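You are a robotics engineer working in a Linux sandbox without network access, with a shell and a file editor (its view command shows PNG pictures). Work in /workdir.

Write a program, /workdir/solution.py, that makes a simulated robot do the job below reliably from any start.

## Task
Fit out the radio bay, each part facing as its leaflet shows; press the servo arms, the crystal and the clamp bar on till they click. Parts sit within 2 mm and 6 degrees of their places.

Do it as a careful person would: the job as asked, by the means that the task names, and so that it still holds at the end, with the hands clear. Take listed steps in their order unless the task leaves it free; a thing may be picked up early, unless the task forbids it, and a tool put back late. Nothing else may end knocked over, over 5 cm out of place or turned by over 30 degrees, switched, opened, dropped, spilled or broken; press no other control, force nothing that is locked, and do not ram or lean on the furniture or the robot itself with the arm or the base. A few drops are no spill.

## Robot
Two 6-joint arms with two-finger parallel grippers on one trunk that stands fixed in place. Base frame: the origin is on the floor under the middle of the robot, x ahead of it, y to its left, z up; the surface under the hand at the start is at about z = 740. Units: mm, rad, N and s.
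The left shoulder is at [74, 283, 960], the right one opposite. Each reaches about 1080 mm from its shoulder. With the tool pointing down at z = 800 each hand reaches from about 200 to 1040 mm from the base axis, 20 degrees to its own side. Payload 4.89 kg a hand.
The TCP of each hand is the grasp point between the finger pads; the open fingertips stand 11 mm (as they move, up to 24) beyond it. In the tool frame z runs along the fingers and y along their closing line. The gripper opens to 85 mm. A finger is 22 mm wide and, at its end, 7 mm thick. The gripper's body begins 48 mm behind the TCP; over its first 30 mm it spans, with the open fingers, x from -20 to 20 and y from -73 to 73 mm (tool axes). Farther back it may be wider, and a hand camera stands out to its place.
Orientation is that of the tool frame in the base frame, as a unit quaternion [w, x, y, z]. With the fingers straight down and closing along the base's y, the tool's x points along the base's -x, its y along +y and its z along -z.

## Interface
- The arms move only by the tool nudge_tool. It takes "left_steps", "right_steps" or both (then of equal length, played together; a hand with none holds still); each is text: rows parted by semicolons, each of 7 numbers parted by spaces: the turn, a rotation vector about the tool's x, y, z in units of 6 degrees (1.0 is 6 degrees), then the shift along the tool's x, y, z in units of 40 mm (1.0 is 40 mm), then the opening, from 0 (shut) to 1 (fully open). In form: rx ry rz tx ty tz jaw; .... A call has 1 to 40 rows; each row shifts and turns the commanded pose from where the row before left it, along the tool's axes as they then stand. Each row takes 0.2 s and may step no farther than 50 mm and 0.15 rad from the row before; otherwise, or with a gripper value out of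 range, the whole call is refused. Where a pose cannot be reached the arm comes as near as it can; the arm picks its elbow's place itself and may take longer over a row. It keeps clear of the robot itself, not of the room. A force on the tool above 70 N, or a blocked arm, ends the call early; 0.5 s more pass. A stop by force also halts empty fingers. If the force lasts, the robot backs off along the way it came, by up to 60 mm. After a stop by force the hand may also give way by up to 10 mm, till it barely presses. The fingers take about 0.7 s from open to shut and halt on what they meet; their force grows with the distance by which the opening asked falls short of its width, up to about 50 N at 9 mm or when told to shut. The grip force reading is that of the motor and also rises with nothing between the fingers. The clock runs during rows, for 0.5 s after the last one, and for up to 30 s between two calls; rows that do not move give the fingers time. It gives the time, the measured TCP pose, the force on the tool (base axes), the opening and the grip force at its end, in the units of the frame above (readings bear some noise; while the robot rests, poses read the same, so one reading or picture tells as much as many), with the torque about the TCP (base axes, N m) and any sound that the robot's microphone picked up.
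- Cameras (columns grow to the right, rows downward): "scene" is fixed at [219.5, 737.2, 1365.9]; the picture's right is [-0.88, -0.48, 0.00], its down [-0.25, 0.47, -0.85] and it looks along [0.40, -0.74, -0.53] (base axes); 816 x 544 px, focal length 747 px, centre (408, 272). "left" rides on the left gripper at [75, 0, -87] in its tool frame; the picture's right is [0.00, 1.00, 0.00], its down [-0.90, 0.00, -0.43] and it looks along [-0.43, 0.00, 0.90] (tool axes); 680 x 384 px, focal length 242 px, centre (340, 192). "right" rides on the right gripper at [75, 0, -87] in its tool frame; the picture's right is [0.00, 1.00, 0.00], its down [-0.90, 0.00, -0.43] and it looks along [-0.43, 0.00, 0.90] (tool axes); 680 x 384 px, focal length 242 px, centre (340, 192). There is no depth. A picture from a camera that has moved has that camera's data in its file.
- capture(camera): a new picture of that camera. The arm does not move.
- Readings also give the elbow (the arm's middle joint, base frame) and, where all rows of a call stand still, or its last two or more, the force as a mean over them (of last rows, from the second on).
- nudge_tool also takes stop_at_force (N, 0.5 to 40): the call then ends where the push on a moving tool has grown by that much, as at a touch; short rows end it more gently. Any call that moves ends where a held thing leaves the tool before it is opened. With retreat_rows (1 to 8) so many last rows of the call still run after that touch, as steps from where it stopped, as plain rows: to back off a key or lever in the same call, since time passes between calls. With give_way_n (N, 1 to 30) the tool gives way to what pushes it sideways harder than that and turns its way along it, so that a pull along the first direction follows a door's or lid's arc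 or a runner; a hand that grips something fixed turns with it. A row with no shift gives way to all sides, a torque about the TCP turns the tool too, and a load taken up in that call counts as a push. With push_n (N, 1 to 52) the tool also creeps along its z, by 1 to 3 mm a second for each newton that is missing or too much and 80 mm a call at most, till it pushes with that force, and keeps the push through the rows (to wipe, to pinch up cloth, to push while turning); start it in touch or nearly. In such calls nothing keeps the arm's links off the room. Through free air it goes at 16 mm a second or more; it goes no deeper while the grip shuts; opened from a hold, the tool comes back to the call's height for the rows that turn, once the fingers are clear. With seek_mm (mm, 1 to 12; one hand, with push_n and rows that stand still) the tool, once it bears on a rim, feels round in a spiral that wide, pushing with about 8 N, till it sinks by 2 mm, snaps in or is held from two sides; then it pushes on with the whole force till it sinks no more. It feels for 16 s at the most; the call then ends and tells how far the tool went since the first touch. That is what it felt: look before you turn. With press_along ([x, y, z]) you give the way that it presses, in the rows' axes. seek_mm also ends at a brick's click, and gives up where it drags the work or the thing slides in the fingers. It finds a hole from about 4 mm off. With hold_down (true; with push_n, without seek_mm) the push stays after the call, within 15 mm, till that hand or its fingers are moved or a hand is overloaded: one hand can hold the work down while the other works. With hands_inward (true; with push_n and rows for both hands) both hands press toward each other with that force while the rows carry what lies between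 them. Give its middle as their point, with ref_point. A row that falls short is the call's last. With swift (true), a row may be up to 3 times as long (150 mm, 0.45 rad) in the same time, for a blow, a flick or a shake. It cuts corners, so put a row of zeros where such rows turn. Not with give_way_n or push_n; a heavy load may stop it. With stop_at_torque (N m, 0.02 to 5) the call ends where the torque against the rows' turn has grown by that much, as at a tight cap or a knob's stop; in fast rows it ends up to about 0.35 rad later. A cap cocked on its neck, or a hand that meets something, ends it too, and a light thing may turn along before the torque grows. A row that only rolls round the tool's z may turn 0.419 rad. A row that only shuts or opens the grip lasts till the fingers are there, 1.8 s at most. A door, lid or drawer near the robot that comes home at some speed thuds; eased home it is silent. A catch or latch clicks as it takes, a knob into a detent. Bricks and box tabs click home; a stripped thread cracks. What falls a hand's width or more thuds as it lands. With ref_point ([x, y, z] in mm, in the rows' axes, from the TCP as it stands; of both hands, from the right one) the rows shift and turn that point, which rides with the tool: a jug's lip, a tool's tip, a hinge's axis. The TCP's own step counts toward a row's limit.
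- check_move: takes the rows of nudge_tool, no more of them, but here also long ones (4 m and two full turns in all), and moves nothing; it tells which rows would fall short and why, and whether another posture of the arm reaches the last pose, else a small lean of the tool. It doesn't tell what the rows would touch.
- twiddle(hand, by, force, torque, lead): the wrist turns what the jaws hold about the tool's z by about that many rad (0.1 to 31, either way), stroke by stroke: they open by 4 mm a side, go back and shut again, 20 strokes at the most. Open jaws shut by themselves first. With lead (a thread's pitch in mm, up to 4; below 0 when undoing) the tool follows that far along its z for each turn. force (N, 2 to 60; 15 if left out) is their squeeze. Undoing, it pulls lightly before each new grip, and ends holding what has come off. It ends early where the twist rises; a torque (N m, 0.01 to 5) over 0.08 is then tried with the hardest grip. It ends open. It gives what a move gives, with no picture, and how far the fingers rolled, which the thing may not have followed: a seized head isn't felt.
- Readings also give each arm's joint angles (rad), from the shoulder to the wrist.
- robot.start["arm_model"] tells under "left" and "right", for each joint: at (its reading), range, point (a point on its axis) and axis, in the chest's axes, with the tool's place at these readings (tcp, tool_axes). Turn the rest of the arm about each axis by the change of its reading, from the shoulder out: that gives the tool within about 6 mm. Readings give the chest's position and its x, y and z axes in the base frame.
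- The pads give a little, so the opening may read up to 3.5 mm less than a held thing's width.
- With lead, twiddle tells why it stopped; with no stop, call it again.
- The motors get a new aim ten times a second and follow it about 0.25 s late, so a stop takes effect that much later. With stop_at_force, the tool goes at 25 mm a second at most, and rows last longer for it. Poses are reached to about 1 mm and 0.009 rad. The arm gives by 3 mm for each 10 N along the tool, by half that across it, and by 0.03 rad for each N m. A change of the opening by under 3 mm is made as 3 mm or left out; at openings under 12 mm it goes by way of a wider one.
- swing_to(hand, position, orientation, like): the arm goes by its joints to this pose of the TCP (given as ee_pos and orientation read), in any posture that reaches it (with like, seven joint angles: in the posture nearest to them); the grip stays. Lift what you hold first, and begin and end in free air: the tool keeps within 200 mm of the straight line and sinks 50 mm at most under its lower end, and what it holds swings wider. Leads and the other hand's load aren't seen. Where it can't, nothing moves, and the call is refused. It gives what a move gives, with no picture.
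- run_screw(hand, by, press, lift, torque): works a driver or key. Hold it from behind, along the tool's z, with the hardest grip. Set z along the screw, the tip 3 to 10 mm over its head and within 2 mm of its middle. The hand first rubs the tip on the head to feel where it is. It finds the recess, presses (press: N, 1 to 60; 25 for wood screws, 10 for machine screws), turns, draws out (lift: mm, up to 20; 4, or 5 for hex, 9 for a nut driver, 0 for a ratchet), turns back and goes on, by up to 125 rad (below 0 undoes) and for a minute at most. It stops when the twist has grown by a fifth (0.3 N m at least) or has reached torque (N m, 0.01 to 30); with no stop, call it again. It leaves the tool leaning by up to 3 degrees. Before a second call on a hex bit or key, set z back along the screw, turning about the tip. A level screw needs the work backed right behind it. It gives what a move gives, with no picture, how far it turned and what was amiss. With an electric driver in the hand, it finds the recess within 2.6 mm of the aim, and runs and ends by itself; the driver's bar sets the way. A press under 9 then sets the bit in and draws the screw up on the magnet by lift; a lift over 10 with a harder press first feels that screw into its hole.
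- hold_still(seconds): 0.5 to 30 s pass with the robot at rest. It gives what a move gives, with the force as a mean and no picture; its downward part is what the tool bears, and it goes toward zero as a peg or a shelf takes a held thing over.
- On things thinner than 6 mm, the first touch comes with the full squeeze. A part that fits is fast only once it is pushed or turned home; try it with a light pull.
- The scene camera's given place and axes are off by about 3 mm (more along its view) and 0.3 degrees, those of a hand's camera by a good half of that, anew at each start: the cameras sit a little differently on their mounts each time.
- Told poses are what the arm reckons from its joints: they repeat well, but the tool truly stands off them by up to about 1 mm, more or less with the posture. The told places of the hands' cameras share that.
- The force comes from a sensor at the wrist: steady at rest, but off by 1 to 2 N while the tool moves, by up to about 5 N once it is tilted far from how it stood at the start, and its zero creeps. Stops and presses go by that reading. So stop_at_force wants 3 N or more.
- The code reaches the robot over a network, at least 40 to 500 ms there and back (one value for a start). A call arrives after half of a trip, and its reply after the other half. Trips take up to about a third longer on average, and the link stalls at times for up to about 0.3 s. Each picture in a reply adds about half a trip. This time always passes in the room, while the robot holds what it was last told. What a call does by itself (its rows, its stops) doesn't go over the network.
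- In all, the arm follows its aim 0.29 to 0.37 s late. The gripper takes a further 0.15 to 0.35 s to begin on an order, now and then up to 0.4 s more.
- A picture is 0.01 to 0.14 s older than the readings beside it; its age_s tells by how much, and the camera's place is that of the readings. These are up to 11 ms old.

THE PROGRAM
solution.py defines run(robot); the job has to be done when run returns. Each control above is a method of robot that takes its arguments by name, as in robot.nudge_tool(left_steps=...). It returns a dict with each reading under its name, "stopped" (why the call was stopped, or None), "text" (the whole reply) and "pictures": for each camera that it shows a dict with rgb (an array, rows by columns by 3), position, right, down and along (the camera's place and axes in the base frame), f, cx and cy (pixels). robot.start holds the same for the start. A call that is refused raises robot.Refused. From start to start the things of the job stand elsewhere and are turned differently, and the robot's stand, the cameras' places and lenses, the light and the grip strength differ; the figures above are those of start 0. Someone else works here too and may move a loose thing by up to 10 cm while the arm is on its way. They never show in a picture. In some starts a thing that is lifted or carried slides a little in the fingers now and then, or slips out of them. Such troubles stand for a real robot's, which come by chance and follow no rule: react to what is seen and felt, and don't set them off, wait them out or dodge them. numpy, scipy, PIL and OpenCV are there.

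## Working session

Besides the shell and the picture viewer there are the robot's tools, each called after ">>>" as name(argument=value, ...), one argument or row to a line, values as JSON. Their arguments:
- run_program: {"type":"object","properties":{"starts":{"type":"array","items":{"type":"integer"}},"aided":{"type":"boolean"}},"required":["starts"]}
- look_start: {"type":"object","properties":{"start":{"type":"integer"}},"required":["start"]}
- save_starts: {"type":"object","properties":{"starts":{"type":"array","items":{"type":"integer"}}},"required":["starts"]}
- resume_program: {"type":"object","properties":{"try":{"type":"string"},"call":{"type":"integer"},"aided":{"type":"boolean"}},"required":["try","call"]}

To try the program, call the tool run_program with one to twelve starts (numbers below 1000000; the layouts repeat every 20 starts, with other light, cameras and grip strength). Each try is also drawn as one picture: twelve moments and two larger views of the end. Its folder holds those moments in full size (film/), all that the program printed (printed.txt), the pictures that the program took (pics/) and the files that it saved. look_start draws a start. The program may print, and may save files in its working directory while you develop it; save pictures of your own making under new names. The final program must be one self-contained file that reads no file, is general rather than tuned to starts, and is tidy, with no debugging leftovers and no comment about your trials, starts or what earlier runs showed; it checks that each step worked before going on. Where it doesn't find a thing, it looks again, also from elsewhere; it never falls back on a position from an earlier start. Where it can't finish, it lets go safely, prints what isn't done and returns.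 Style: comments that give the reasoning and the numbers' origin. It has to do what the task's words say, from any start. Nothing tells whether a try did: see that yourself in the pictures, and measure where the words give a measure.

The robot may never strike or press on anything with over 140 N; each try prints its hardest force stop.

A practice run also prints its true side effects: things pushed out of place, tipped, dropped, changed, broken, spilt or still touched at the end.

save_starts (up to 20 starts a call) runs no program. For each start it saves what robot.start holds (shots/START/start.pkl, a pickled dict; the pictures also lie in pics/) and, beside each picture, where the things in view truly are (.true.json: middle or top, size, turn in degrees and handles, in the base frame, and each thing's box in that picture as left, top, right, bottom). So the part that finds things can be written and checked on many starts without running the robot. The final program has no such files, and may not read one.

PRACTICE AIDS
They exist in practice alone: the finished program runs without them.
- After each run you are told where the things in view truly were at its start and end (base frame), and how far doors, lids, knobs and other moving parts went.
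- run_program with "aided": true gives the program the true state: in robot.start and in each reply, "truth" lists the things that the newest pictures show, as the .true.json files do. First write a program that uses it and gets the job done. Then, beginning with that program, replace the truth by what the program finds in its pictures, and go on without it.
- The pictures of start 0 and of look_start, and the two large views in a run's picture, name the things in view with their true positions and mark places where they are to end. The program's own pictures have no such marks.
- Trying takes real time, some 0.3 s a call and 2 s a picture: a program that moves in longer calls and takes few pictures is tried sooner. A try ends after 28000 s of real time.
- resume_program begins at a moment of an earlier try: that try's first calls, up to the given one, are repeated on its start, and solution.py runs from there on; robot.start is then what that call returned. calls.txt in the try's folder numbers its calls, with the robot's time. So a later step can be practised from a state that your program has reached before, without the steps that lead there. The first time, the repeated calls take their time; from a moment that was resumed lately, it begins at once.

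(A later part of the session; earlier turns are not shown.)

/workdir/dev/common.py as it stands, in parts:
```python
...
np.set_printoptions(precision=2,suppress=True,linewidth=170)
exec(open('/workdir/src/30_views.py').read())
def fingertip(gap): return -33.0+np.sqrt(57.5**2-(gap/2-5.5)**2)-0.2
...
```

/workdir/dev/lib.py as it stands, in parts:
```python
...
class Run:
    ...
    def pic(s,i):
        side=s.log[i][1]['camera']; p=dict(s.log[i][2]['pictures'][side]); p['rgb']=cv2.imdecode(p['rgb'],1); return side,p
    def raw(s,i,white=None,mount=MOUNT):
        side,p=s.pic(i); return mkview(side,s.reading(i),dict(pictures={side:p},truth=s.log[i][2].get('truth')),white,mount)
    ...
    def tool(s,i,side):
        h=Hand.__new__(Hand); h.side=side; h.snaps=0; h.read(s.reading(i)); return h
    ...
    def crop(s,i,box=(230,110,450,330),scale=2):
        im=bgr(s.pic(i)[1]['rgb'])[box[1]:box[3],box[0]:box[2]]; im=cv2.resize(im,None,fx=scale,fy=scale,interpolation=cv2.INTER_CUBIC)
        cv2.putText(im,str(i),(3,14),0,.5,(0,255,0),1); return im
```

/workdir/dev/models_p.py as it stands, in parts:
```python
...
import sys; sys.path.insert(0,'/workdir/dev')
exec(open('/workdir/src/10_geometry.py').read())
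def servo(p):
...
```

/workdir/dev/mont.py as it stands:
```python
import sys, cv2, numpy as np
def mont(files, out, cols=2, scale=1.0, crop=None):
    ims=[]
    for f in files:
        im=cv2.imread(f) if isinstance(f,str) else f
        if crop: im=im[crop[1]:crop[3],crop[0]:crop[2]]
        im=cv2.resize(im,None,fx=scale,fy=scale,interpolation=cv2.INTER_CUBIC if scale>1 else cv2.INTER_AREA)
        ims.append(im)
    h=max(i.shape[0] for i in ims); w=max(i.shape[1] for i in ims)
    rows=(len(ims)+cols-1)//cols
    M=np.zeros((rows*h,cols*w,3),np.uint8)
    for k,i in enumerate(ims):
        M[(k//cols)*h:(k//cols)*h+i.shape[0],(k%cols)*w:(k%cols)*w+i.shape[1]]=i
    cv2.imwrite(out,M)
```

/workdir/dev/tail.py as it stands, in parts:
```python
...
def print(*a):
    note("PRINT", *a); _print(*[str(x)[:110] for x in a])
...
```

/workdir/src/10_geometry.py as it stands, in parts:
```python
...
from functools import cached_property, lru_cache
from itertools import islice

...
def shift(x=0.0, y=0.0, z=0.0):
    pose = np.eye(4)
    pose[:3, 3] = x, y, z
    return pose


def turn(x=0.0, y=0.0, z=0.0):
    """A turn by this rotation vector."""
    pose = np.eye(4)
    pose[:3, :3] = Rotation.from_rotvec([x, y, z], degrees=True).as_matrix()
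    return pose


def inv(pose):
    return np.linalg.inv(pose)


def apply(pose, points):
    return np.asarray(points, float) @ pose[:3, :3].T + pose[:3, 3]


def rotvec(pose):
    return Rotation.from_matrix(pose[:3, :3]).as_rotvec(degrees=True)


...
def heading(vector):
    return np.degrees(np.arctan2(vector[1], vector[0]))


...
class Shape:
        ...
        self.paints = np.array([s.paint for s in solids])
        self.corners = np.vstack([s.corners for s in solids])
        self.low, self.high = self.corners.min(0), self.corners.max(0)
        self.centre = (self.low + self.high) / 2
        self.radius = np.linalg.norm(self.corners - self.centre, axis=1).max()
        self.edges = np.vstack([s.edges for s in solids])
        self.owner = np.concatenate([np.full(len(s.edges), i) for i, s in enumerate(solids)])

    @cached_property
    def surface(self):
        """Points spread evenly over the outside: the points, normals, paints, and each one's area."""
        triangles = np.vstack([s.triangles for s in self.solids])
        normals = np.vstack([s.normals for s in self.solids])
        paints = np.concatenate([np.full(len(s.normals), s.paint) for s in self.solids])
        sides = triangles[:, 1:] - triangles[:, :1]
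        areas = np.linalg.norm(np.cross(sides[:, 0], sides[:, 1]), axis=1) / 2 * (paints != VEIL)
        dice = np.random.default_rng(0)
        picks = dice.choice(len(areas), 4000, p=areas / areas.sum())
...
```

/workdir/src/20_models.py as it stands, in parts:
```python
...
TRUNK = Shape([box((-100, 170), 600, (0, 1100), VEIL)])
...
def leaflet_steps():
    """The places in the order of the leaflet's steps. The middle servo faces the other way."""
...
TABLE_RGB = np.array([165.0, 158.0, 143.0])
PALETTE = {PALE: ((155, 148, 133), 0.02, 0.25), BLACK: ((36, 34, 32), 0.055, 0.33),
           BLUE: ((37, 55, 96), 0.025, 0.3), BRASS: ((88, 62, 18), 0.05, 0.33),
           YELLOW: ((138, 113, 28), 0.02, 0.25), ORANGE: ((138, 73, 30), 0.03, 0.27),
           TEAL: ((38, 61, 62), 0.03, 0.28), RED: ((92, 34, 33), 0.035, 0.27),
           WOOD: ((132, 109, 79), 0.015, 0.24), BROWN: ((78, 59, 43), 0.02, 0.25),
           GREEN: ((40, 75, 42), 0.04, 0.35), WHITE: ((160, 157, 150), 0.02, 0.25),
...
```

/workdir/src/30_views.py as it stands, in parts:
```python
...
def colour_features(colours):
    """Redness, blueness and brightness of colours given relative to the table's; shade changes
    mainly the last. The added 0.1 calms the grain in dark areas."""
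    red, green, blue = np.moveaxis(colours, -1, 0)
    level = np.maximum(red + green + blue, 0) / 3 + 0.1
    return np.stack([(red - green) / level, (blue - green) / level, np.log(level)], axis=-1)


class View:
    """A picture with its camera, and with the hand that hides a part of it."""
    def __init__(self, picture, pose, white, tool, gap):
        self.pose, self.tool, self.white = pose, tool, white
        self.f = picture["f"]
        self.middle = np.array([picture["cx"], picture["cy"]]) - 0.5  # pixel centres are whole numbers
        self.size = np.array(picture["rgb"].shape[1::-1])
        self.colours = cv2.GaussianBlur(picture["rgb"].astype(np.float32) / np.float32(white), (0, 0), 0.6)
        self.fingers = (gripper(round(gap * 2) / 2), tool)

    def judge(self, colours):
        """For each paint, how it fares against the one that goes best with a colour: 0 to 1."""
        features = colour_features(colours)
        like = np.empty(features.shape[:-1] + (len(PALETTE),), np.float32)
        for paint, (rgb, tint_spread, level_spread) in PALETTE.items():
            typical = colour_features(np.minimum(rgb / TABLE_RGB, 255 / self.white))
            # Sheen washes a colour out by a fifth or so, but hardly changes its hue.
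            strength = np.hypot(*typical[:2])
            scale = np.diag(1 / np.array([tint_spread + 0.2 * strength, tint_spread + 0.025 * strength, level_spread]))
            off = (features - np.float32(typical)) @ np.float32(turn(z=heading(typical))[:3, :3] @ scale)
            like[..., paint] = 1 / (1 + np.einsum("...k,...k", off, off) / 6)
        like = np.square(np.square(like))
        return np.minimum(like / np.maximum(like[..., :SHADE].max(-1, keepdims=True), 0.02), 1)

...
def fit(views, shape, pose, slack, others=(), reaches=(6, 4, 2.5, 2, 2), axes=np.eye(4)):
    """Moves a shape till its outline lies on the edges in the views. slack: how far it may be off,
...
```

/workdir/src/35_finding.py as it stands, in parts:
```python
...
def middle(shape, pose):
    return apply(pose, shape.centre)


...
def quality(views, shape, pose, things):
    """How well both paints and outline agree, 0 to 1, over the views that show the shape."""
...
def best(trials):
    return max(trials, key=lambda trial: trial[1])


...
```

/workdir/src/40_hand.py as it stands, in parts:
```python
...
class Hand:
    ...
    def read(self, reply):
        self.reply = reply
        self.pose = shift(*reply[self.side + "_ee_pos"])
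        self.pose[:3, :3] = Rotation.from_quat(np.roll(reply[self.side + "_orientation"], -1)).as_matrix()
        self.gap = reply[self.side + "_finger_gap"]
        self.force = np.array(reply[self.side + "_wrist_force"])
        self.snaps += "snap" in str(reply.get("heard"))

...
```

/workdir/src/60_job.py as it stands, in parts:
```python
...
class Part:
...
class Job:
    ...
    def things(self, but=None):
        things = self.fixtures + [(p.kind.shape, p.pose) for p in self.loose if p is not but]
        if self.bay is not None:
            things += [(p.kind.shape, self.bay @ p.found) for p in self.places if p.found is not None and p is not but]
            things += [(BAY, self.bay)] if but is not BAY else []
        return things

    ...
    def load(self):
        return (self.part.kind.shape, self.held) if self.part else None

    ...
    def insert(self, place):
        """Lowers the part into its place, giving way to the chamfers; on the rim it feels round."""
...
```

View /workdir/dev/m1.png

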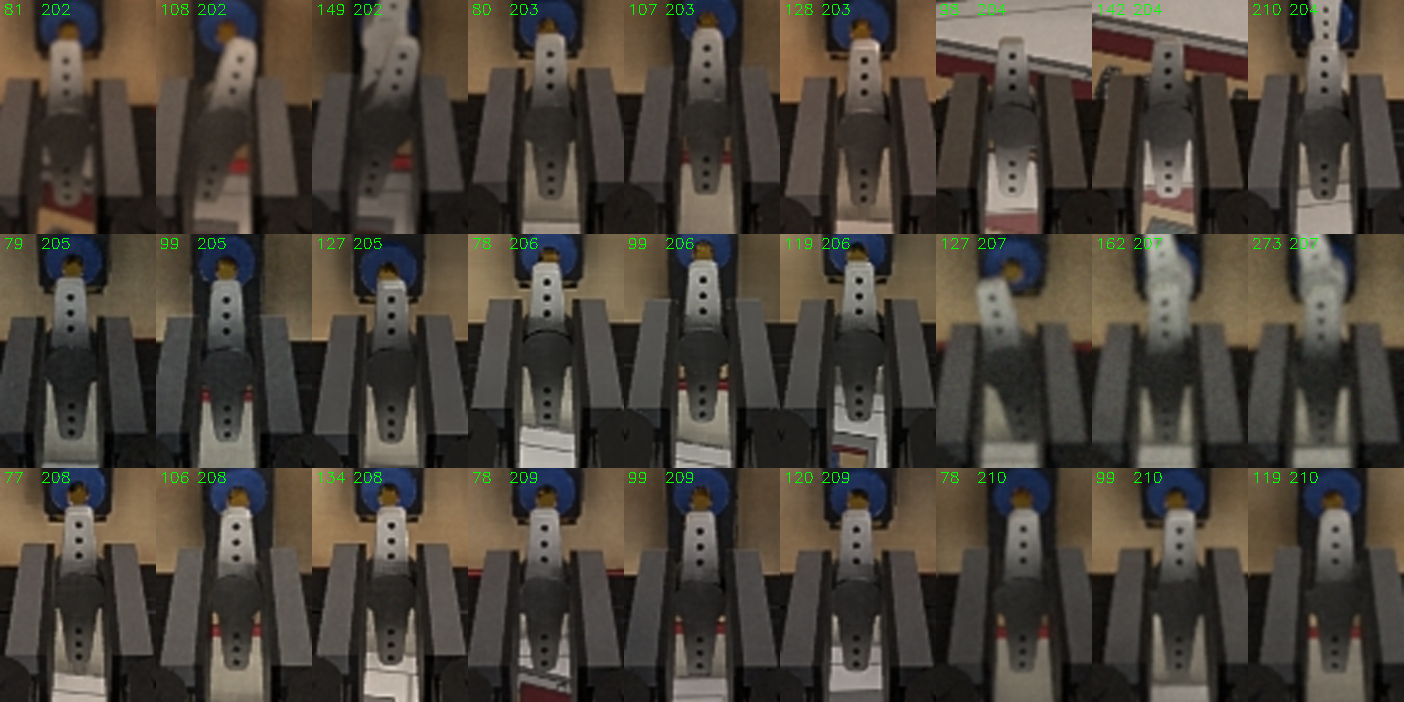

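View /workdir/dev/m2.png

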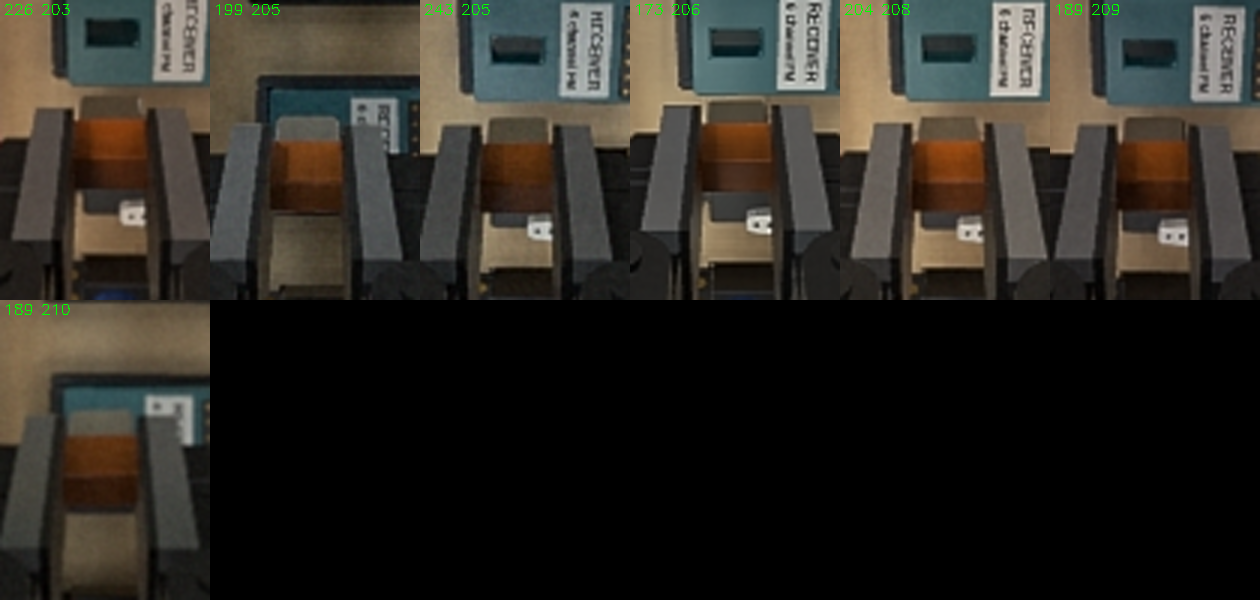

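```bash
cd /workdir && cat > /tmp/p.py <<'E'
exec(open('/workdir/dev/lib.py').read())
ims=[]
for tag in ('start206','start208','start209'):
    r=Run(tag)
    ids=[int(l.split()[0][1:]) for l in r.notes if ' sight pack' in l or 'place pack' in l]
    ims+=[r.crop(ids[1],(280,130,400,260),2.5), r.crop(ids[-1],(280,130,400,260),2.5)]
    print([ (t['name'],t['yaw']) for i in (ids[1],ids[-1]) for t in r.log[i][2]['truth'] if 'pack' in t['name'] or 'bay' in t['name']])
r=Run('start206'); i=[k for k,l in enumerate(r.log) if l[0]=='capture'][1]
a=cv2.rotate(r.crop(i,(330,200,680,384),2.6),cv2.ROTATE_180)
mont(ims,'dev/m1.png',6); cv2.imwrite('dev/m2.png',a)
E
python /tmp/p.py
```

```text
[('radio bay', -78.0), ('receiver pack', -41.0), ('radio bay', -78.0), ('receiver pack', -78.0)]
[('radio bay', -83.0), ('receiver pack', -22.0), ('radio bay', -82.0), ('receiver pack', -82.0)]
[('radio bay', -89.0), ('receiver pack', 159.0), ('radio bay', -89.0), ('receiver pack', -90.0)]
```

View /workdir/dev/m1.png

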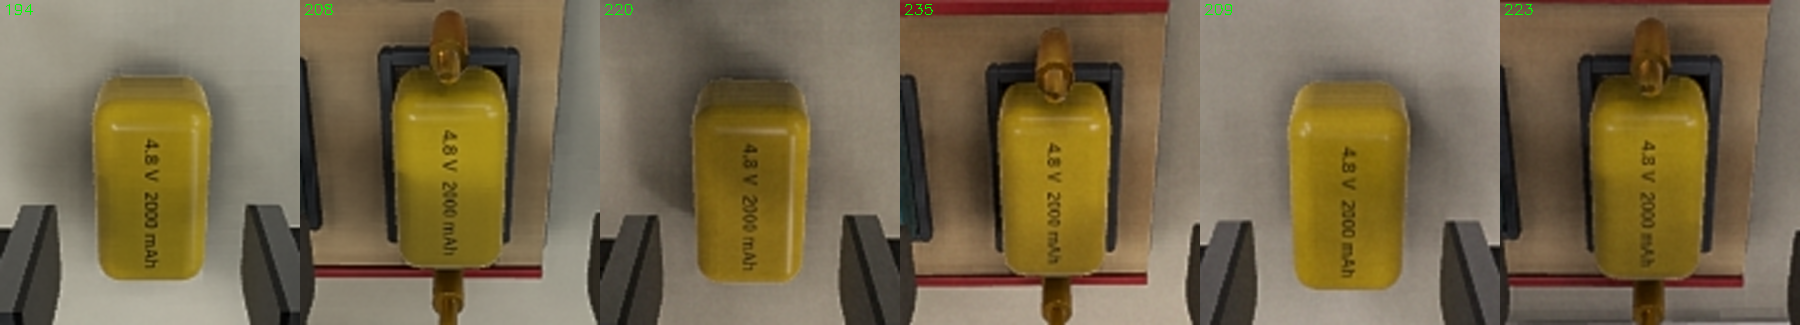

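View /workdir/dev/m2.png

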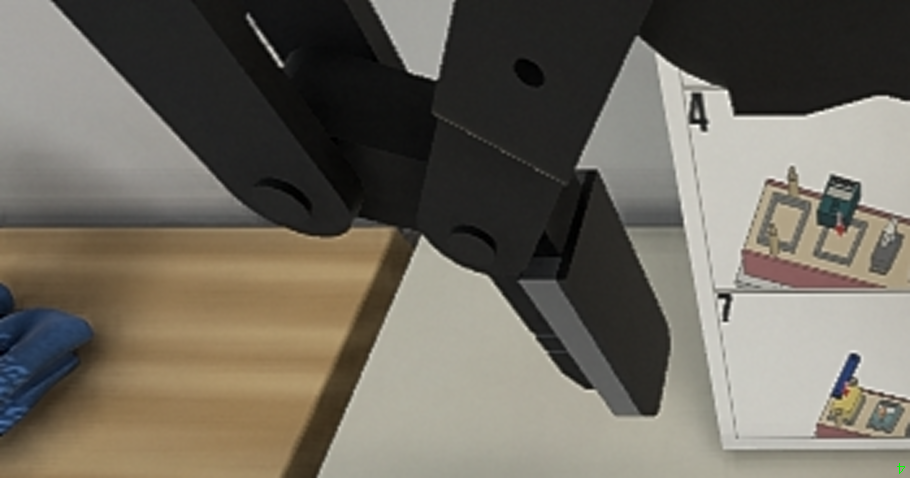

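```bash
cd /workdir && for d in runs/00[2-8]*; do echo $d $(ls $d | tr '\n' ' ' | cut -c1-200) $(ls $d/pics | grep -c png); done; cat dev/rect.py | head -30; python - <<'E'
import json,glob,numpy as np
for f in sorted(glob.glob('/workdir/runs/00[2-8]*/pics/*.json')):
    if 'true' in f: continue
    j=json.load(open(f))
    if j['along'][0]>.6 and j['position'][0]>600: print(f[14:],np.round(j['position']),np.round(j['along'],2))
E
```

```text
runs/002_start2 calls.txt film film.png pics printed.txt solution.py 14
runs/003_start2 calls.txt film film.png log.pkl pics printed.txt solution.py 68
runs/004_start2 calls.txt film film.png log.pkl pics printed.txt solution.py 35
runs/005_start2 calls.txt film film.png log.pkl pics printed.txt solution.py 101
runs/006_start2 calls.txt film film.png log.pkl pics printed.txt solution.py 50
runs/007_start2 calls.txt film film.png log.pkl pics printed.txt solution.py 17
runs/008_start2 calls.txt film film.png log.pkl pics printed.txt solution.py 29
import numpy as np, cv2
def rectify(c, org, yaw, z, xr, yr, s=6, grid=10):
    a=np.radians(yaw); ex=np.array([np.cos(a),np.sin(a),0]); ey=np.array([-np.sin(a),np.cos(a),0])
    u,v=np.meshgrid(np.arange(xr[0],xr[1],1/s),np.arange(yr[1],yr[0],-1/s))
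    P=np.array([org[0],org[1],z])+u[...,None]*ex+v[...,None]*ey-c['position']
    d=P@c['along']
    w=cv2.remap(np.ascontiguousarray(c['rgb'][:,:,::-1]),(P@c['right']/d*c['f']+c['cx']-.5).astype('f4'),(P@c['down']/d*c['f']+c['cy']-.5).astype('f4'),cv2.INTER_CUBIC)
    if grid:
        for x in np.arange(np.ceil(xr[0]/grid)*grid,xr[1],grid):
            for y in np.arange(np.ceil(yr[0]/grid)*grid,yr[1],grid):
                cv2.circle(w,(int((x-xr[0])*s),int((yr[1]-y)*s)),2 if x==0 or y==0 else 1,(0,255,0),-1)
    return w
002_start2/pics/003_left.json [ 663.   19. 1026.] [ 0.77  0.   -0.64]
002_start2/pics/006_left.json [ 778.  150. 1022.] [ 0.77 -0.01 -0.64]
002_start2/pics/008_left.json [ 778.   17. 1021.] [ 0.77  0.01 -0.63]
002_start2/pics/010_left.json [ 778. -111. 1022.] [ 0.77  0.   -0.63]
002_start2/pics/013_left.json [ 731. -111.  958.] [ 0.77 -0.   -0.63]
002_start2/pics/015_left.json [731.  19. 958.] [ 0.77  0.   -0.64]
002_start2/pics/017_left.json [732. 149. 958.] [ 0.77 -0.   -0.64]
002_start2/pics/020_left.json [690. 148. 901.] [ 0.77  0.   -0.64]
002_start2/pics/022_left.json [690.  18. 900.] [ 0.77  0.01 -0.63]
002_start2/pics/024_left.json [ 689. -111.  900.] [ 0.77 -0.   -0.63]
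```

```bash
cd /workdir && python - <<'E'
import cv2,sys; sys.path.insert(0,'dev')
from mont import mont
ims=[cv2.rotate(cv2.imread('runs/002_start2/pics/%s_left.png'%k),cv2.ROTATE_180) for k in ('017','013','020','024')]
mont(ims,'dev/m1.png',2)
E
```

```text
(no output)
```

View /workdir/dev/m1.png

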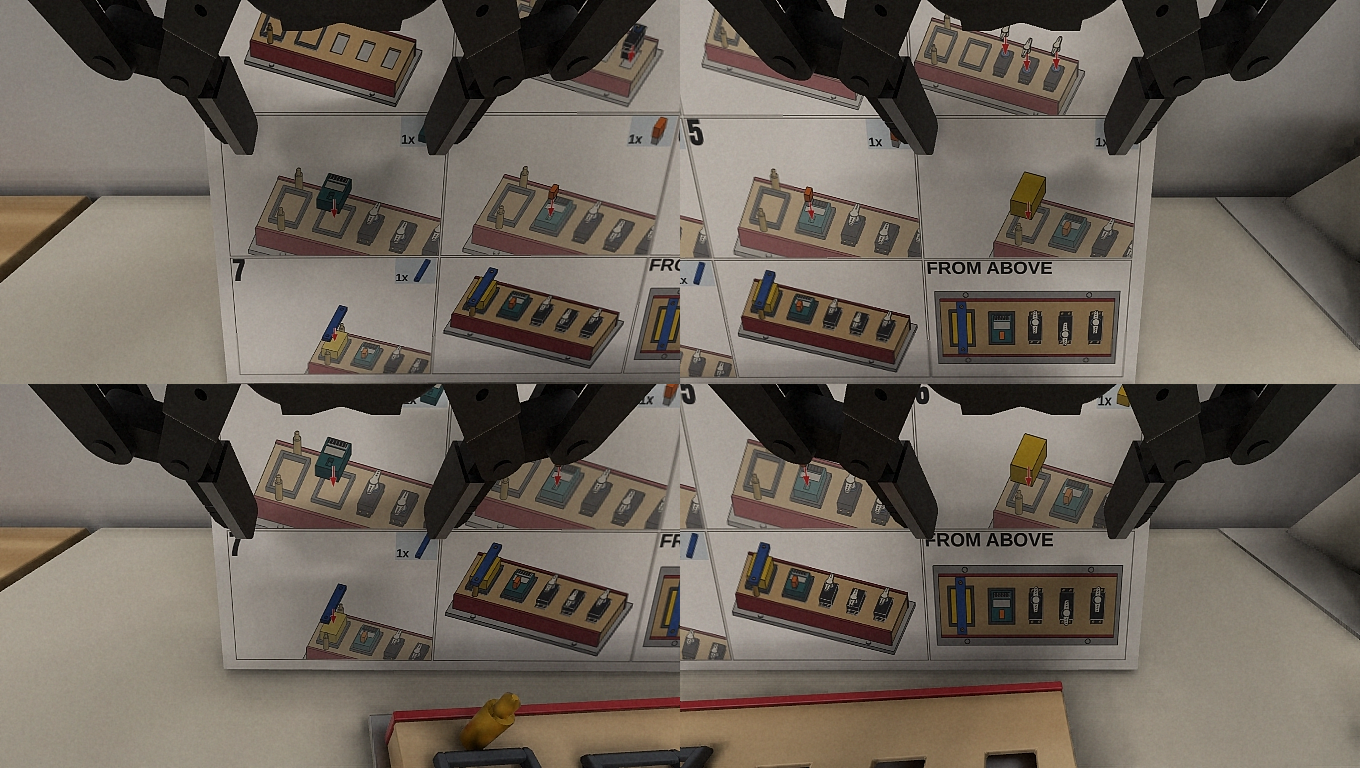

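```bash
cd /workdir && python - <<'E'
import re
s=open('src/30_views.py').read()
old=s[s.index("    def judge(self, colours):"):s.index("    @cached_property\n    def odds")]
new='''    def shaded(self):
        """The same view, judged for what lies between the fingers: they keep up to three quarters
        of the light off it."""
        view = copy(self)
        view.lights = (1.0, 0.55, 0.3)
        view.__dict__.pop("odds", None)
        return view

    def judge(self, colours):
        """For each paint, how it fares against the one that goes best with a colour: 0 to 1."""
        features = colour_features(colours)
        like = np.zeros(features.shape[:-1] + (len(PALETTE),), np.float32)
        for (paint, (rgb, tint_spread, level_spread)), light in product(PALETTE.items(), self.lights):
            typical = colour_features(np.minimum(light * np.array(rgb) / TABLE_RGB, 255 / self.white))
            # Sheen washes a colour out by a fifth or so, but hardly changes its hue.
            strength = np.hypot(*typical[:2])
            scale = np.diag(1 / np.array([tint_spread + 0.2 * strength, tint_spread + 0.025 * strength, level_spread]))
            off = (features - np.float32(typical)) @ np.float32(turn(z=heading(typical))[:3, :3] @ scale)
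            like[..., paint] = np.maximum(like[..., paint], 1 / (1 + np.einsum("...k,...k", off, off) / 6))
        like = np.square(np.square(like))
        return np.minimum(like / np.maximum(like[..., :SHADE].max(-1, keepdims=True), 0.02), 1)

'''
s=s.replace(old,new).replace("self.pose, self.tool, self.white = pose, tool, white\n","self.pose, self.tool, self.white, self.lights = pose, tool, white, (1.0,)\n")
open('src/30_views.py','w').write(s)
s=open('src/10_geometry.py').read().replace("from itertools import islice","from itertools import islice, product"); open('src/10_geometry.py','w').write(s)
E
cat >> dev/lib.py <<'E'
TRUE_NAME={'servo':'standard servo','receiver':'radio receiver','pack':'receiver pack','crystal':'receiver crystal','servo arm':'servo arm','clamp bar':'clamp bar'}
def snap_job(r,i):
    """the job as it stood at picture i, and the view"""
    if not hasattr(r,'S'): r.S=pickle.load(open(r.dir+'/snap.pkl','rb'))
    s=r.S[i]; G=globals(); j=Job.__new__(Job); j.places=leaflet_steps(); j.bay=s['bay']
    for p,f in zip(j.places,s['found']): p.found=f
    j.fixtures=[(G[n],p) for n,p in s['fixtures']]; j.fences=[(TRUNK,np.eye(4))]; j.loose=[Part(G[n if n!='kind' else 'arm'],p.copy()) for n,p in s['loose']]
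    j.part=None if s['part'] is None else j.loose[s['part']]; j.held=s['held']; j.snap=s
    return j,r.raw(i,s['white'],s['mount'])
def true_near(r,i,name,at):
    ts=[t for t in r.log[i][2].get('truth') or [] if t['name']==TRUE_NAME.get(name,name)]
    return min(ts,key=lambda t:np.linalg.norm(t['centre']-at)) if ts else None
def note(*a): pass
E
sed -i 's/s.dir=sorted(glob.glob(.\/workdir\/runs\/\*%s.%tag))\[-1\]/s.dir=sorted(glob.glob("\/workdir\/runs\/*%s\/log.pkl"%tag))[-1][:-8]/' dev/lib.py
cat > dev/mkheld.py <<'E'
exec(open('/workdir/dev/lib.py').read())
# carries: list of (kind name, [ (picture, pose, white, tool, gap, things, truth) ...], held prior at the grasp)
C=[]; names={id(v):k for k,v in globals().copy().items() if isinstance(v,Shape)}
for tag in sys.argv[1:]:
    r=Run(tag); snap_job(r,[k for k,l in enumerate(r.log) if l[0]=='capture'][1]); last=None
    for i,s in r.S.items():
        if s['part'] is None or s['by'] not in('take','hover','set_down','insert'): continue
        j,v=snap_job(r,i)
        if v.fingers[0].low[1]>-1e9 and abs(r.tool(i,r.log[i][1]['camera']).gap-s['move']['width'])>3: continue
        if s['by']=='take': C.append(dict(tag=tag,kind=j.part.kind.name,held=s['held'],final=s['move']['final'],looks=[]))
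        t=true_near(r,i,j.part.kind.name,v.tool[:3,3]); v.truth=None
        C[-1]['looks'].append(dict(i=i,args=(r.pic(i)[1],v.pose,v.white,v.tool,r.tool(i,r.log[i][1]['camera']).gap),things=[(names[id(a)],b) for a,b in j.things(j.part)],t=t))
pickle.dump(C,open('dev/held.pkl','wb')); print(len(C))
E
python dev/mkheld.py start202 start203 start204 start205 start206 start207 start208 start209 start210
```

```text
91
```

```bash
cd /workdir && cat > dev/t16.py <<'E'
exec(open('/workdir/dev/lib.py').read())
C=pickle.load(open('dev/held.pkl','rb')); G=globals(); K={k.name:k for k in (servo,receiver,pack,crystal,arm,bar)}
def in_fingers(view,kind,held,things,lifted):
    view,shape=view.shaded(),kind.shape
    slack=[0.3,0.4,2.5,0.3,1.0,0.4] if lifted else [1.0,0.4,0.2,0.3,0.7,0.4]
    starts=[np.eye(4)]
    if lifted: starts+=[shift(z=3)]
    if kind is arm: slack[5]=4; starts+=[turn(z=a) for a in (-9,9)]
    tr=[]
    for s in starts:
        c=middle(shape,held)
        p,sh=fit([view],shape,view.tool@shift(*c)@s@shift(*-c)@held,slack,things,(4,2.5,2,2),view.tool)
        tr.append((inv(view.tool)@p,quality([view],shape,p,things)))
    return tr
if __name__=='__main__':
  for name in sys.argv[1:]:
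    kind=K[name]; E0=[];E1=[]; Q=[]
    for c in C:
        if c['kind']!=name: continue
        out='%s %d'%(c['tag'][5:],c['looks'][0]['i']); base=c['held']
        if abs(base[2,2])<.95 and c['final']: continue
        for n,l in enumerate(c['looks'][:3]):
            v=View(*l['args']); things=[(G[a],b) for a,b in l['things']]
            if c['final'] and abs(v.tool[2,2])<.95: break
            tr=in_fingers(v,kind,base,things,n>0); p,q=best([(p,q-0.03*(k>0)) for k,(p,q) in enumerate(tr)])
            d=np.r_[middle(kind.shape,p)-middle(kind.shape,base),rotvec(p@inv(base))]
            e=middle(kind.shape,p)-apply(inv(v.tool),l['t']['centre']) if l['t'] else np.zeros(3)
            ey=(heading((v.tool@p)[:3,0])-l['t']['yaw']+90)%180-90 if l['t'] and c['final'] else 0
            (E1 if n else E0).append(np.r_[e,ey,d]); Q.append(q)
            out+=' | q%.2f x%.1f z%.1f p%.1f y%.1f e(%.1f %.1f %.0f)'%(q,d[0],d[2],d[4],d[5],e[0],e[2],ey)
            if n==0: base=p
        if len(sys.argv)==2: print(out)
    for E in (E0,E1): print(name,'err xyz yaw | change',np.median(E,0),np.std(E,0))
    print(' q',np.percentile(Q,[0,5,50,95]))
E
python dev/t16.py "servo arm"
```

```text
202 78 | q0.25 x0.1 z-0.0 p-0.1 y-0.1 e(-0.1 0.4 -0) | q0.23 x0.0 z0.0 p-0.1 y0.2 e(-0.1 -0.2 -0) | q0.21 x0.0 z-0.0 p-0.1 y-0.3 e(-0.1 -0.2 0)
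202 105 | q0.18 x0.6 z0.0 p-0.0 y0.4 e(-0.2 0.4 -0) | q0.31 x0.1 z0.3 p-0.2 y10.9 e(-0.7 1.1 1) | q0.25 x0.0 z0.3 p-0.2 y10.8 e(-1.0 0.8 1)
202 146 | q0.28 x0.8 z0.0 p-0.0 y0.6 e(-0.6 0.4 -0) | q0.28 x0.0 z0.4 p-0.1 y11.9 e(0.5 1.0 -1)
203 77 | q0.49 x-0.3 z-0.0 p-0.2 y-0.1 e(-0.2 0.4 -0) | q0.40 x0.0 z-0.1 p-0.1 y0.1 e(0.5 0.5 -1) | q0.41 x0.0 z-0.1 p-0.1 y-0.1 e(0.6 0.1 -0)
203 104 | q0.46 x0.5 z-0.0 p-0.2 y-0.0 e(-0.6 0.4 -0) | q0.41 x0.0 z0.1 p-0.1 y0.0 e(-0.4 0.4 -0) | q0.41 x0.0 z-0.0 p-0.2 y0.0 e(0.4 0.2 -0)
203 125 | q0.55 x-0.3 z-0.0 p-0.2 y0.2 e(-0.3 0.4 -0) | q0.46 x0.1 z-0.1 p-0.3 y0.2 e(-0.2 0.0 -0) | q0.39 x0.0 z-0.0 p-0.1 y0.1 e(-0.3 0.4 0)
204 95 | q0.35 x0.4 z0.0 p0.1 y-0.1 e(0.6 0.4 1)
204 139 | q0.34 x0.2 z0.0 p0.2 y-0.2 e(0.8 0.4 1)
204 207 | q0.29 x0.3 z0.0 p0.3 y0.0 e(1.1 0.4 1) | q0.52 x0.0 z-0.0 p0.2 y0.2 e(0.0 -0.0 0) | q0.52 x-0.0 z0.0 p0.3 y-0.2 e(0.6 -0.2 1)
204 437
205 76 | q0.59 x0.1 z0.0 p0.1 y0.0 e(0.6 0.4 -0) | q0.38 x0.0 z-0.0 p0.1 y-0.1 e(0.8 -0.1 0) | q0.42 x0.0 z0.1 p0.2 y-0.0 e(0.5 0.7 -0)
205 96 | q0.51 x-0.0 z-0.0 p0.1 y0.2 e(0.4 0.4 -0) | q0.52 x0.0 z-0.1 p0.0 y-0.0 e(0.7 0.1 -0) | q0.40 x0.0 z-0.1 p-0.0 y-0.0 e(0.6 0.5 -0)
205 124 | q0.66 x0.1 z-0.0 p-0.2 y-0.2 e(0.0 0.4 -0) | q0.47 x0.0 z0.1 p-0.0 y0.2 e(-0.9 0.7 -0) | q0.39 x0.0 z0.1 p-0.1 y-0.0 e(-0.8 0.7 0)
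206 75 | q0.69 x0.4 z0.0 p0.0 y-0.1 e(0.7 0.4 -0) | q0.53 x0.0 z-0.1 p-0.1 y0.0 e(0.3 -0.2 0) | q0.45 x0.0 z-0.0 p0.0 y-0.1 e(0.1 0.1 0)
206 96 | q0.69 x0.1 z-0.0 p-0.1 y0.1 e(-0.3 0.4 -0) | q0.52 x0.0 z-0.0 p-0.0 y-0.1 e(-0.2 -0.1 0) | q0.53 x0.0 z-0.0 p-0.0 y-0.1 e(0.1 0.7 0)
206 116 | q0.65 x0.5 z0.0 p0.1 y0.2 e(0.4 0.4 -0) | q0.49 x0.0 z-0.0 p0.0 y-0.2 e(0.4 -0.6 0) | q0.46 x0.0 z-0.0 p0.0 y-0.2 e(0.6 0.4 0)
207 124 | q0.31 x0.2 z-0.0 p0.0 y0.1 e(-0.8 0.4 -0) | q0.23 x0.0 z0.8 p-0.0 y-10.4 e(-0.5 0.8 -1) | q0.20 x0.0 z0.7 p-0.0 y-10.3 e(-0.7 1.3 -1)
207 159 | q0.34 x0.5 z0.0 p0.1 y-0.0 e(-0.6 0.4 -0) | q0.19 x-0.0 z0.2 p0.1 y-0.1 e(-1.0 0.2 0) | q0.19 x0.0 z0.0 p0.1 y-0.0 e(-1.0 0.7 -1)
207 270 | q0.40 x0.2 z-0.0 p-0.1 y-0.3 e(-0.8 0.4 -0) | q0.20 x-0.0 z0.0 p0.2 y0.0 e(-0.9 0.3 -1) | q0.19 x-0.0 z0.1 p0.2 y0.1 e(-0.9 0.7 -1)
207 327 | q0.54 x0.1 z0.0 p0.1 y-0.1 e(0.0 0.3 -1) | q0.55 x0.0 z-0.0 p0.0 y-0.2 e(0.4 0.2 -0)
207 394 | q0.34 x0.5 z0.0 p0.0 y0.3 e(-0.7 0.3 -1) | q0.19 x-0.0 z0.2 p0.1 y-0.5 e(-1.3 -0.3 -0) | q0.17 x-0.0 z0.3 p0.2 y-0.3 e(-0.5 -0.2 -0)
208 74 | q0.45 x0.0 z0.0 p0.1 y-0.2 e(0.0 0.4 0) | q0.42 x0.0 z-0.1 p0.0 y0.4 e(-0.3 0.2 -0) | q0.52 x0.0 z-0.0 p0.1 y0.2 e(-0.3 0.6 0)
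208 103 | q0.43 x0.2 z-0.0 p-0.0 y-0.1 e(0.2 0.4 0) | q0.43 x0.0 z0.1 p0.0 y0.1 e(-0.7 0.0 -0) | q0.49 x0.0 z-0.0 p-0.0 y0.3 e(-0.8 -0.5 0)
208 131 | q0.40 x0.2 z0.0 p0.2 y0.0 e(-0.1 0.4 -0) | q0.39 x0.0 z-0.1 p-0.0 y0.1 e(-0.5 0.6 -0) | q0.40 x0.0 z0.1 p0.2 y0.0 e(-0.1 0.3 -0)
209 75 | q0.56 x0.4 z0.0 p0.1 y-0.0 e(-0.3 0.4 0) | q0.41 x-0.0 z-0.0 p0.1 y0.2 e(-0.0 -0.3 -1) | q0.41 x0.0 z-0.1 p-0.0 y0.2 e(0.0 -0.4 -1)
209 96 | q0.56 x0.3 z0.0 p0.2 y0.1 e(0.2 0.4 0) | q0.36 x0.0 z-0.1 p0.0 y-0.1 e(0.4 0.4 -0) | q0.45 x0.0 z0.0 p0.1 y-0.1 e(-0.3 0.4 -0)
209 117 | q0.55 x0.5 z0.0 p0.0 y0.1 e(0.5 0.4 0) | q0.35 x0.0 z0.0 p0.0 y-0.1 e(0.3 0.1 0) | q0.45 x0.0 z-0.0 p-0.0 y-0.0 e(0.4 0.4 -0)
210 75 | q0.37 x0.4 z-0.0 p-0.2 y0.3 e(-0.5 0.4 0) | q0.45 x0.0 z0.0 p-0.1 y-0.1 e(-0.4 0.3 0) | q0.44 x0.1 z-0.1 p-0.3 y-0.0 e(-0.8 -0.2 -0)
210 96 | q0.38 x0.7 z0.0 p-0.1 y-0.2 e(0.2 0.4 0) | q0.41 x0.0 z-0.0 p-0.2 y0.3 e(0.1 0.1 0) | q0.42 x0.0 z0.0 p-0.0 y0.0 e(-0.0 0.7 1)
210 116 | q0.37 x0.5 z-0.0 p-0.2 y0.3 e(0.1 0.4 0) | q0.45 x0.0 z-0.1 p-0.2 y-0.0 e(-0.3 0.0 -0) | q0.42 x0.1 z-0.1 p-0.2 y-0.0 e(-0.7 -0.2 0)
servo arm err xyz yaw | change [ 0.04 -0.07  0.4  -0.12  0.27  0.04  0.    0.    0.01  0.01] [0.49 0.41 0.03 0.36 0.25 0.1  0.01 0.01 0.13 0.21]
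servo arm err xyz yaw | change [-0.15  0.01  0.19 -0.09  0.03  0.01 -0.01  0.   -0.02 -0.02] [0.55 0.48 0.43 0.49 0.02 0.06 0.18 0.   0.13 3.37]
 q [0.17 0.19 0.41 0.59]
```

```bash
cd /workdir && export OMP_NUM_THREADS=1 && (python dev/t16.py servo | awk '/z[1-9]|z-[1-9]|err| q |p[1-9]|p-[1-9]/' > /tmp/a.txt & (python dev/t16.py crystal; for k in receiver pack "clamp bar"; do python dev/t16.py "$k"; done) > /tmp/b.txt; wait); cat /tmp/a.txt /tmp/b.txt
```

```text
204 40 | q0.61 x0.4 z0.1 p-0.4 y-0.1 e(0.9 -0.4 -0) | q0.77 x-0.3 z0.5 p0.2 y-0.1 e(0.3 0.4 -0) | q0.66 x-0.2 z1.3 p1.3 y-0.1 e(0.6 1.0 0)
207 21 | q0.68 x0.3 z0.0 p0.0 y-0.1 e(-0.9 -0.5 -0) | q0.69 x-0.1 z1.9 p-1.0 y0.0 e(-1.1 0.0 -0) | q0.57 x-0.1 z3.0 p0.4 y0.0 e(-0.9 0.9 -0)
207 87 | q0.66 x0.2 z0.0 p-0.2 y0.1 e(-0.6 -0.5 0) | q0.74 x-0.1 z3.1 p-0.8 y-0.0 e(-0.7 -0.6 0) | q0.64 x-0.1 z4.4 p1.0 y-0.1 e(-0.9 0.4 0)
servo err xyz yaw | change [ 0.09  0.01 -0.45 -0.05  0.13  0.03  0.05  0.01 -0.12 -0.02] [0.6  0.47 0.18 0.34 0.19 0.15 0.02 0.03 0.18 0.08]
servo err xyz yaw | change [-0.   -0.18  0.26  0.11 -0.09  0.02  0.19  0.01  0.14 -0.03] [0.57 0.5  0.41 0.31 0.07 0.06 0.83 0.03 0.38 0.06]
 q [0.45 0.58 0.71 0.8 ]
203 170 | q0.61 x-0.3 z-0.0 p0.0 y-0.0 e(-0.1 0.4 0) | q0.72 x-0.0 z0.0 p0.0 y0.0 e(-0.3 0.2 0)
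203 207 | q0.83 x-0.3 z-0.0 p0.0 y-0.0 e(-0.6 0.3 0) | q0.55 x-0.0 z0.3 p0.2 y-0.0 e(-0.1 0.4 0)
203 223 | q0.55 x0.1 z0.0 p-0.1 y-0.0 e(0.5 0.6 0) | q0.32 x-0.0 z-0.0 p-0.1 y-0.0 e(0.5 0.6 -0) | q0.47 x0.0 z-0.1 p0.0 y0.0 e(1.0 -0.1 -0)
205 165 | q0.64 x0.5 z0.0 p-0.1 y0.0 e(0.8 0.5 0) | q0.63 x0.0 z0.1 p-0.3 y0.0 e(1.2 -0.4 0)
205 181 | q0.67 x0.5 z0.0 p-0.0 y0.0 e(0.0 0.1 0) | q0.67 x-0.0 z-0.2 p-0.0 y0.0 e(-0.3 -0.6 0)
205 196 | q0.53 x0.4 z0.0 p-0.1 y-0.0 e(-0.2 0.6 1)
205 225 | q0.55 x-0.1 z0.0 p-0.0 y0.0 e(-1.1 -0.1 0) | q0.27 x0.0 z0.2 p-0.1 y0.0 e(-1.0 0.5 0)
205 240 | q0.67 x-0.1 z0.0 p-0.0 y-0.0 e(0.4 0.6 -1) | q0.32 x-0.0 z-0.3 p-0.1 y0.0 e(-0.3 -0.3 -0)
206 155 | q0.69 x0.1 z0.0 p-0.0 y-0.0 e(0.5 0.3 0) | q0.66 x-0.0 z0.0 p0.1 y0.0 e(-0.0 0.3 0)
206 170 | q0.50 x0.2 z0.0 p-0.2 y0.0 e(0.2 0.6 -1) | q0.35 x-0.0 z0.1 p-0.2 y-0.0 e(-0.0 -0.1 0) | q0.42 x0.0 z0.0 p0.1 y0.0 e(-0.5 -0.1 0)
208 171 | q0.77 x-0.3 z0.0 p-0.0 y0.0 e(-0.4 0.4 0) | q0.63 x0.0 z0.1 p-0.1 y0.0 e(0.2 0.3 0)
208 186 | q0.81 x-0.1 z-0.0 p-0.1 y-0.0 e(-0.8 -0.0 0) | q0.62 x-0.0 z0.3 p-0.0 y0.0 e(-0.2 0.8 0)
208 201 | q0.54 x-0.1 z0.0 p0.0 y-0.0 e(0.1 0.6 -1) | q0.21 x-0.0 z0.2 p-0.1 y0.0 e(-1.1 0.6 0) | q0.39 x0.0 z-0.0 p0.1 y-0.0 e(-0.6 -0.3 -0)
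209 171 | q0.87 x0.7 z0.0 p-0.0 y0.0 e(-0.3 -0.3 0) | q0.62 x-0.0 z0.2 p-0.1 y0.0 e(-0.1 0.1 0)
209 186 | q0.58 x0.3 z0.0 p-0.1 y0.0 e(-0.7 0.6 -2) | q0.28 x-0.0 z0.4 p-0.1 y-0.0 e(-0.6 0.7 -1)
210 156 | q0.63 x0.4 z0.0 p-0.1 y0.0 e(0.2 0.5 0) | q0.36 x0.0 z-0.3 p-0.3 y0.0 e(0.1 -0.5 0)
210 171 | q0.34 x0.6 z0.0 p-0.1 y0.0 e(-0.2 -0.1 0) | q0.60 x0.1 z0.1 p-0.1 y-0.0 e(-0.5 -0.4 0)
210 186 | q0.54 x0.1 z0.0 p-0.1 y0.0 e(-0.5 0.6 -2)
crystal err xyz yaw | change [-0.15  0.01  0.46  0.    0.09  0.03  0.01 -0.   -0.04  0.  ] [0.48 0.46 0.3  0.75 0.32 0.13 0.01 0.   0.05 0.02]
crystal err xyz yaw | change [-0.17  0.03  0.06  0.   -0.01  0.01  0.06 -0.   -0.06  0.01] [0.57 0.44 0.43 0.26 0.02 0.12 0.18 0.   0.12 0.01]
 q [0.21 0.28 0.58 0.81]
203 152 | q0.76 x-0.6 z-0.1 p0.1 y-0.0 e(-0.2 0.3 -0) | q0.71 x0.2 z1.7 p-0.8 y0.0 e(-0.0 -0.4 1) | q0.70 x0.3 z1.6 p-0.3 y0.2 e(0.0 -0.8 -0)
205 146 | q0.76 x-0.4 z0.1 p-0.1 y0.2 e(-0.6 0.5 0) | q0.73 x-0.1 z0.2 p-0.4 y0.1 e(0.4 0.3 -0) | q0.74 x0.0 z0.2 p0.3 y0.2 e(0.6 0.3 -0)
206 137 | q0.79 x0.1 z0.1 p-0.1 y0.0 e(0.4 0.5 0) | q0.77 x-0.2 z0.3 p-0.4 y0.0 e(-0.1 0.5 0) | q0.79 x-0.1 z0.3 p0.2 y0.1 e(0.6 0.9 0)
208 152 | q0.77 x0.2 z0.1 p-0.2 y0.0 e(-1.0 0.5 0) | q0.75 x-0.2 z0.2 p-0.5 y-0.0 e(-0.7 1.2 -0) | q0.75 x-0.1 z0.3 p0.1 y0.0 e(-0.5 1.5 -1)
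209 139 | q0.70 x-0.3 z0.1 p-0.0 y-0.2 e(-0.6 0.5 -1) | q0.71 x-0.2 z0.3 p-0.1 y0.1 e(-1.1 0.3 -1) | q0.70 x-0.1 z0.3 p0.4 y0.1 e(-1.2 0.2 -1)
210 138 | q0.68 x0.3 z0.0 p0.1 y-0.2 e(-0.5 0.4 0) | q0.75 x-0.0 z0.1 p0.2 y0.1 e(-0.4 0.1 -0) | q0.75 x0.2 z-0.2 p0.5 y0.1 e(-0.3 0.2 -0)
receiver err xyz yaw | change [-0.54  0.13  0.48  0.21 -0.12  0.04  0.08 -0.03 -0.06  0.  ] [0.43 0.69 0.08 0.37 0.33 0.22 0.08 0.01 0.12 0.13]
receiver err xyz yaw | change [-0.19 -0.02  0.26 -0.18 -0.09 -0.01  0.27 -0.   -0.    0.11] [0.57 0.4  0.61 0.41 0.16 0.06 0.56 0.03 0.39 0.06]
 q [0.68 0.69 0.75 0.79]
203 250 | q0.49 x0.1 z0.0 p0.1 y-0.4 e(-0.9 0.5 0) | q0.77 x0.2 z-0.2 p0.1 y0.1 e(-0.3 -0.5 -0) | q0.75 x0.2 z-0.0 p0.2 y0.0 e(0.0 -0.5 -0)
206 197 | q0.92 x-0.1 z0.0 p0.2 y0.0 e(0.3 0.5 0) | q0.91 x0.1 z-0.6 p-0.0 y0.0 e(0.5 -0.1 -0) | q0.87 x0.1 z-0.1 p0.2 y-0.1 e(0.1 -0.4 -0)
208 223 | q0.76 x-0.4 z0.0 p0.3 y-0.3 e(1.3 0.6 -1) | q0.75 x0.1 z-0.5 p0.1 y-0.0 e(0.0 -0.5 0) | q0.73 x0.1 z0.2 p0.4 y-0.1 e(0.7 0.3 0)
209 212 | q0.77 x0.2 z0.1 p0.4 y-0.0 e(0.0 0.6 -0) | q0.75 x0.0 z-0.8 p0.1 y0.1 e(-0.1 -0.3 0) | q0.70 x0.2 z-0.6 p0.2 y0.1 e(0.3 -0.7 0)
pack err xyz yaw | change [ 0.14 -0.25  0.54 -0.1   0.01  0.02  0.04 -0.    0.27 -0.15] [0.81 0.37 0.02 0.46 0.2  0.06 0.02 0.01 0.12 0.16]
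pack err xyz yaw | change [ 0.06  0.31 -0.45  0.05  0.1   0.07 -0.35  0.    0.17  0.02] [0.32 0.72 0.3  0.18 0.05 0.05 0.34 0.01 0.11 0.05]
 q [0.49 0.61 0.76 0.92]
203 268 | q0.83 x0.2 z-0.0 p0.3 y0.1 e(0.1 -0.0 0) | q0.93 x0.1 z-0.4 p0.3 y-0.1 e(0.4 -0.3 -0) | q0.91 x0.1 z-0.4 p0.3 y0.1 e(0.3 0.2 -0)
206 215 | q0.88 x0.2 z0.0 p0.6 y-0.1 e(-0.1 0.0 -0) | q0.89 x0.0 z-0.2 p0.2 y-0.1 e(0.0 0.2 0) | q0.93 x0.1 z-0.3 p0.2 y-0.1 e(0.1 0.0 0)
208 242 | q0.87 x0.4 z0.1 p0.8 y0.1 e(0.1 0.1 -0) | q0.90 x0.1 z-0.0 p0.1 y-0.1 e(-0.1 -0.3 -0) | q0.92 x0.0 z-0.2 p0.3 y-0.0 e(-0.3 -0.2 -0)
209 230 | q0.87 x0.3 z0.1 p0.8 y0.4 e(-0.4 0.0 -0) | q0.92 x0.0 z-0.2 p0.2 y-0.0 e(-0.4 -0.0 -0) | q0.92 x0.1 z-0.1 p0.2 y-0.0 e(0.6 0.4 -1)
clamp bar err xyz yaw | change [-0.03  0.04  0.04 -0.13  0.28  0.12  0.04  0.    0.69  0.09] [0.22 0.41 0.02 0.28 0.09 0.08 0.02 0.   0.23 0.17]
clamp bar err xyz yaw | change [ 0.07  0.55  0.   -0.1   0.06 -0.04 -0.21 -0.    0.22 -0.05] [0.32 0.74 0.24 0.3  0.04 0.04 0.13 0.   0.07 0.04]
 q [0.83 0.85 0.9  0.93]
```

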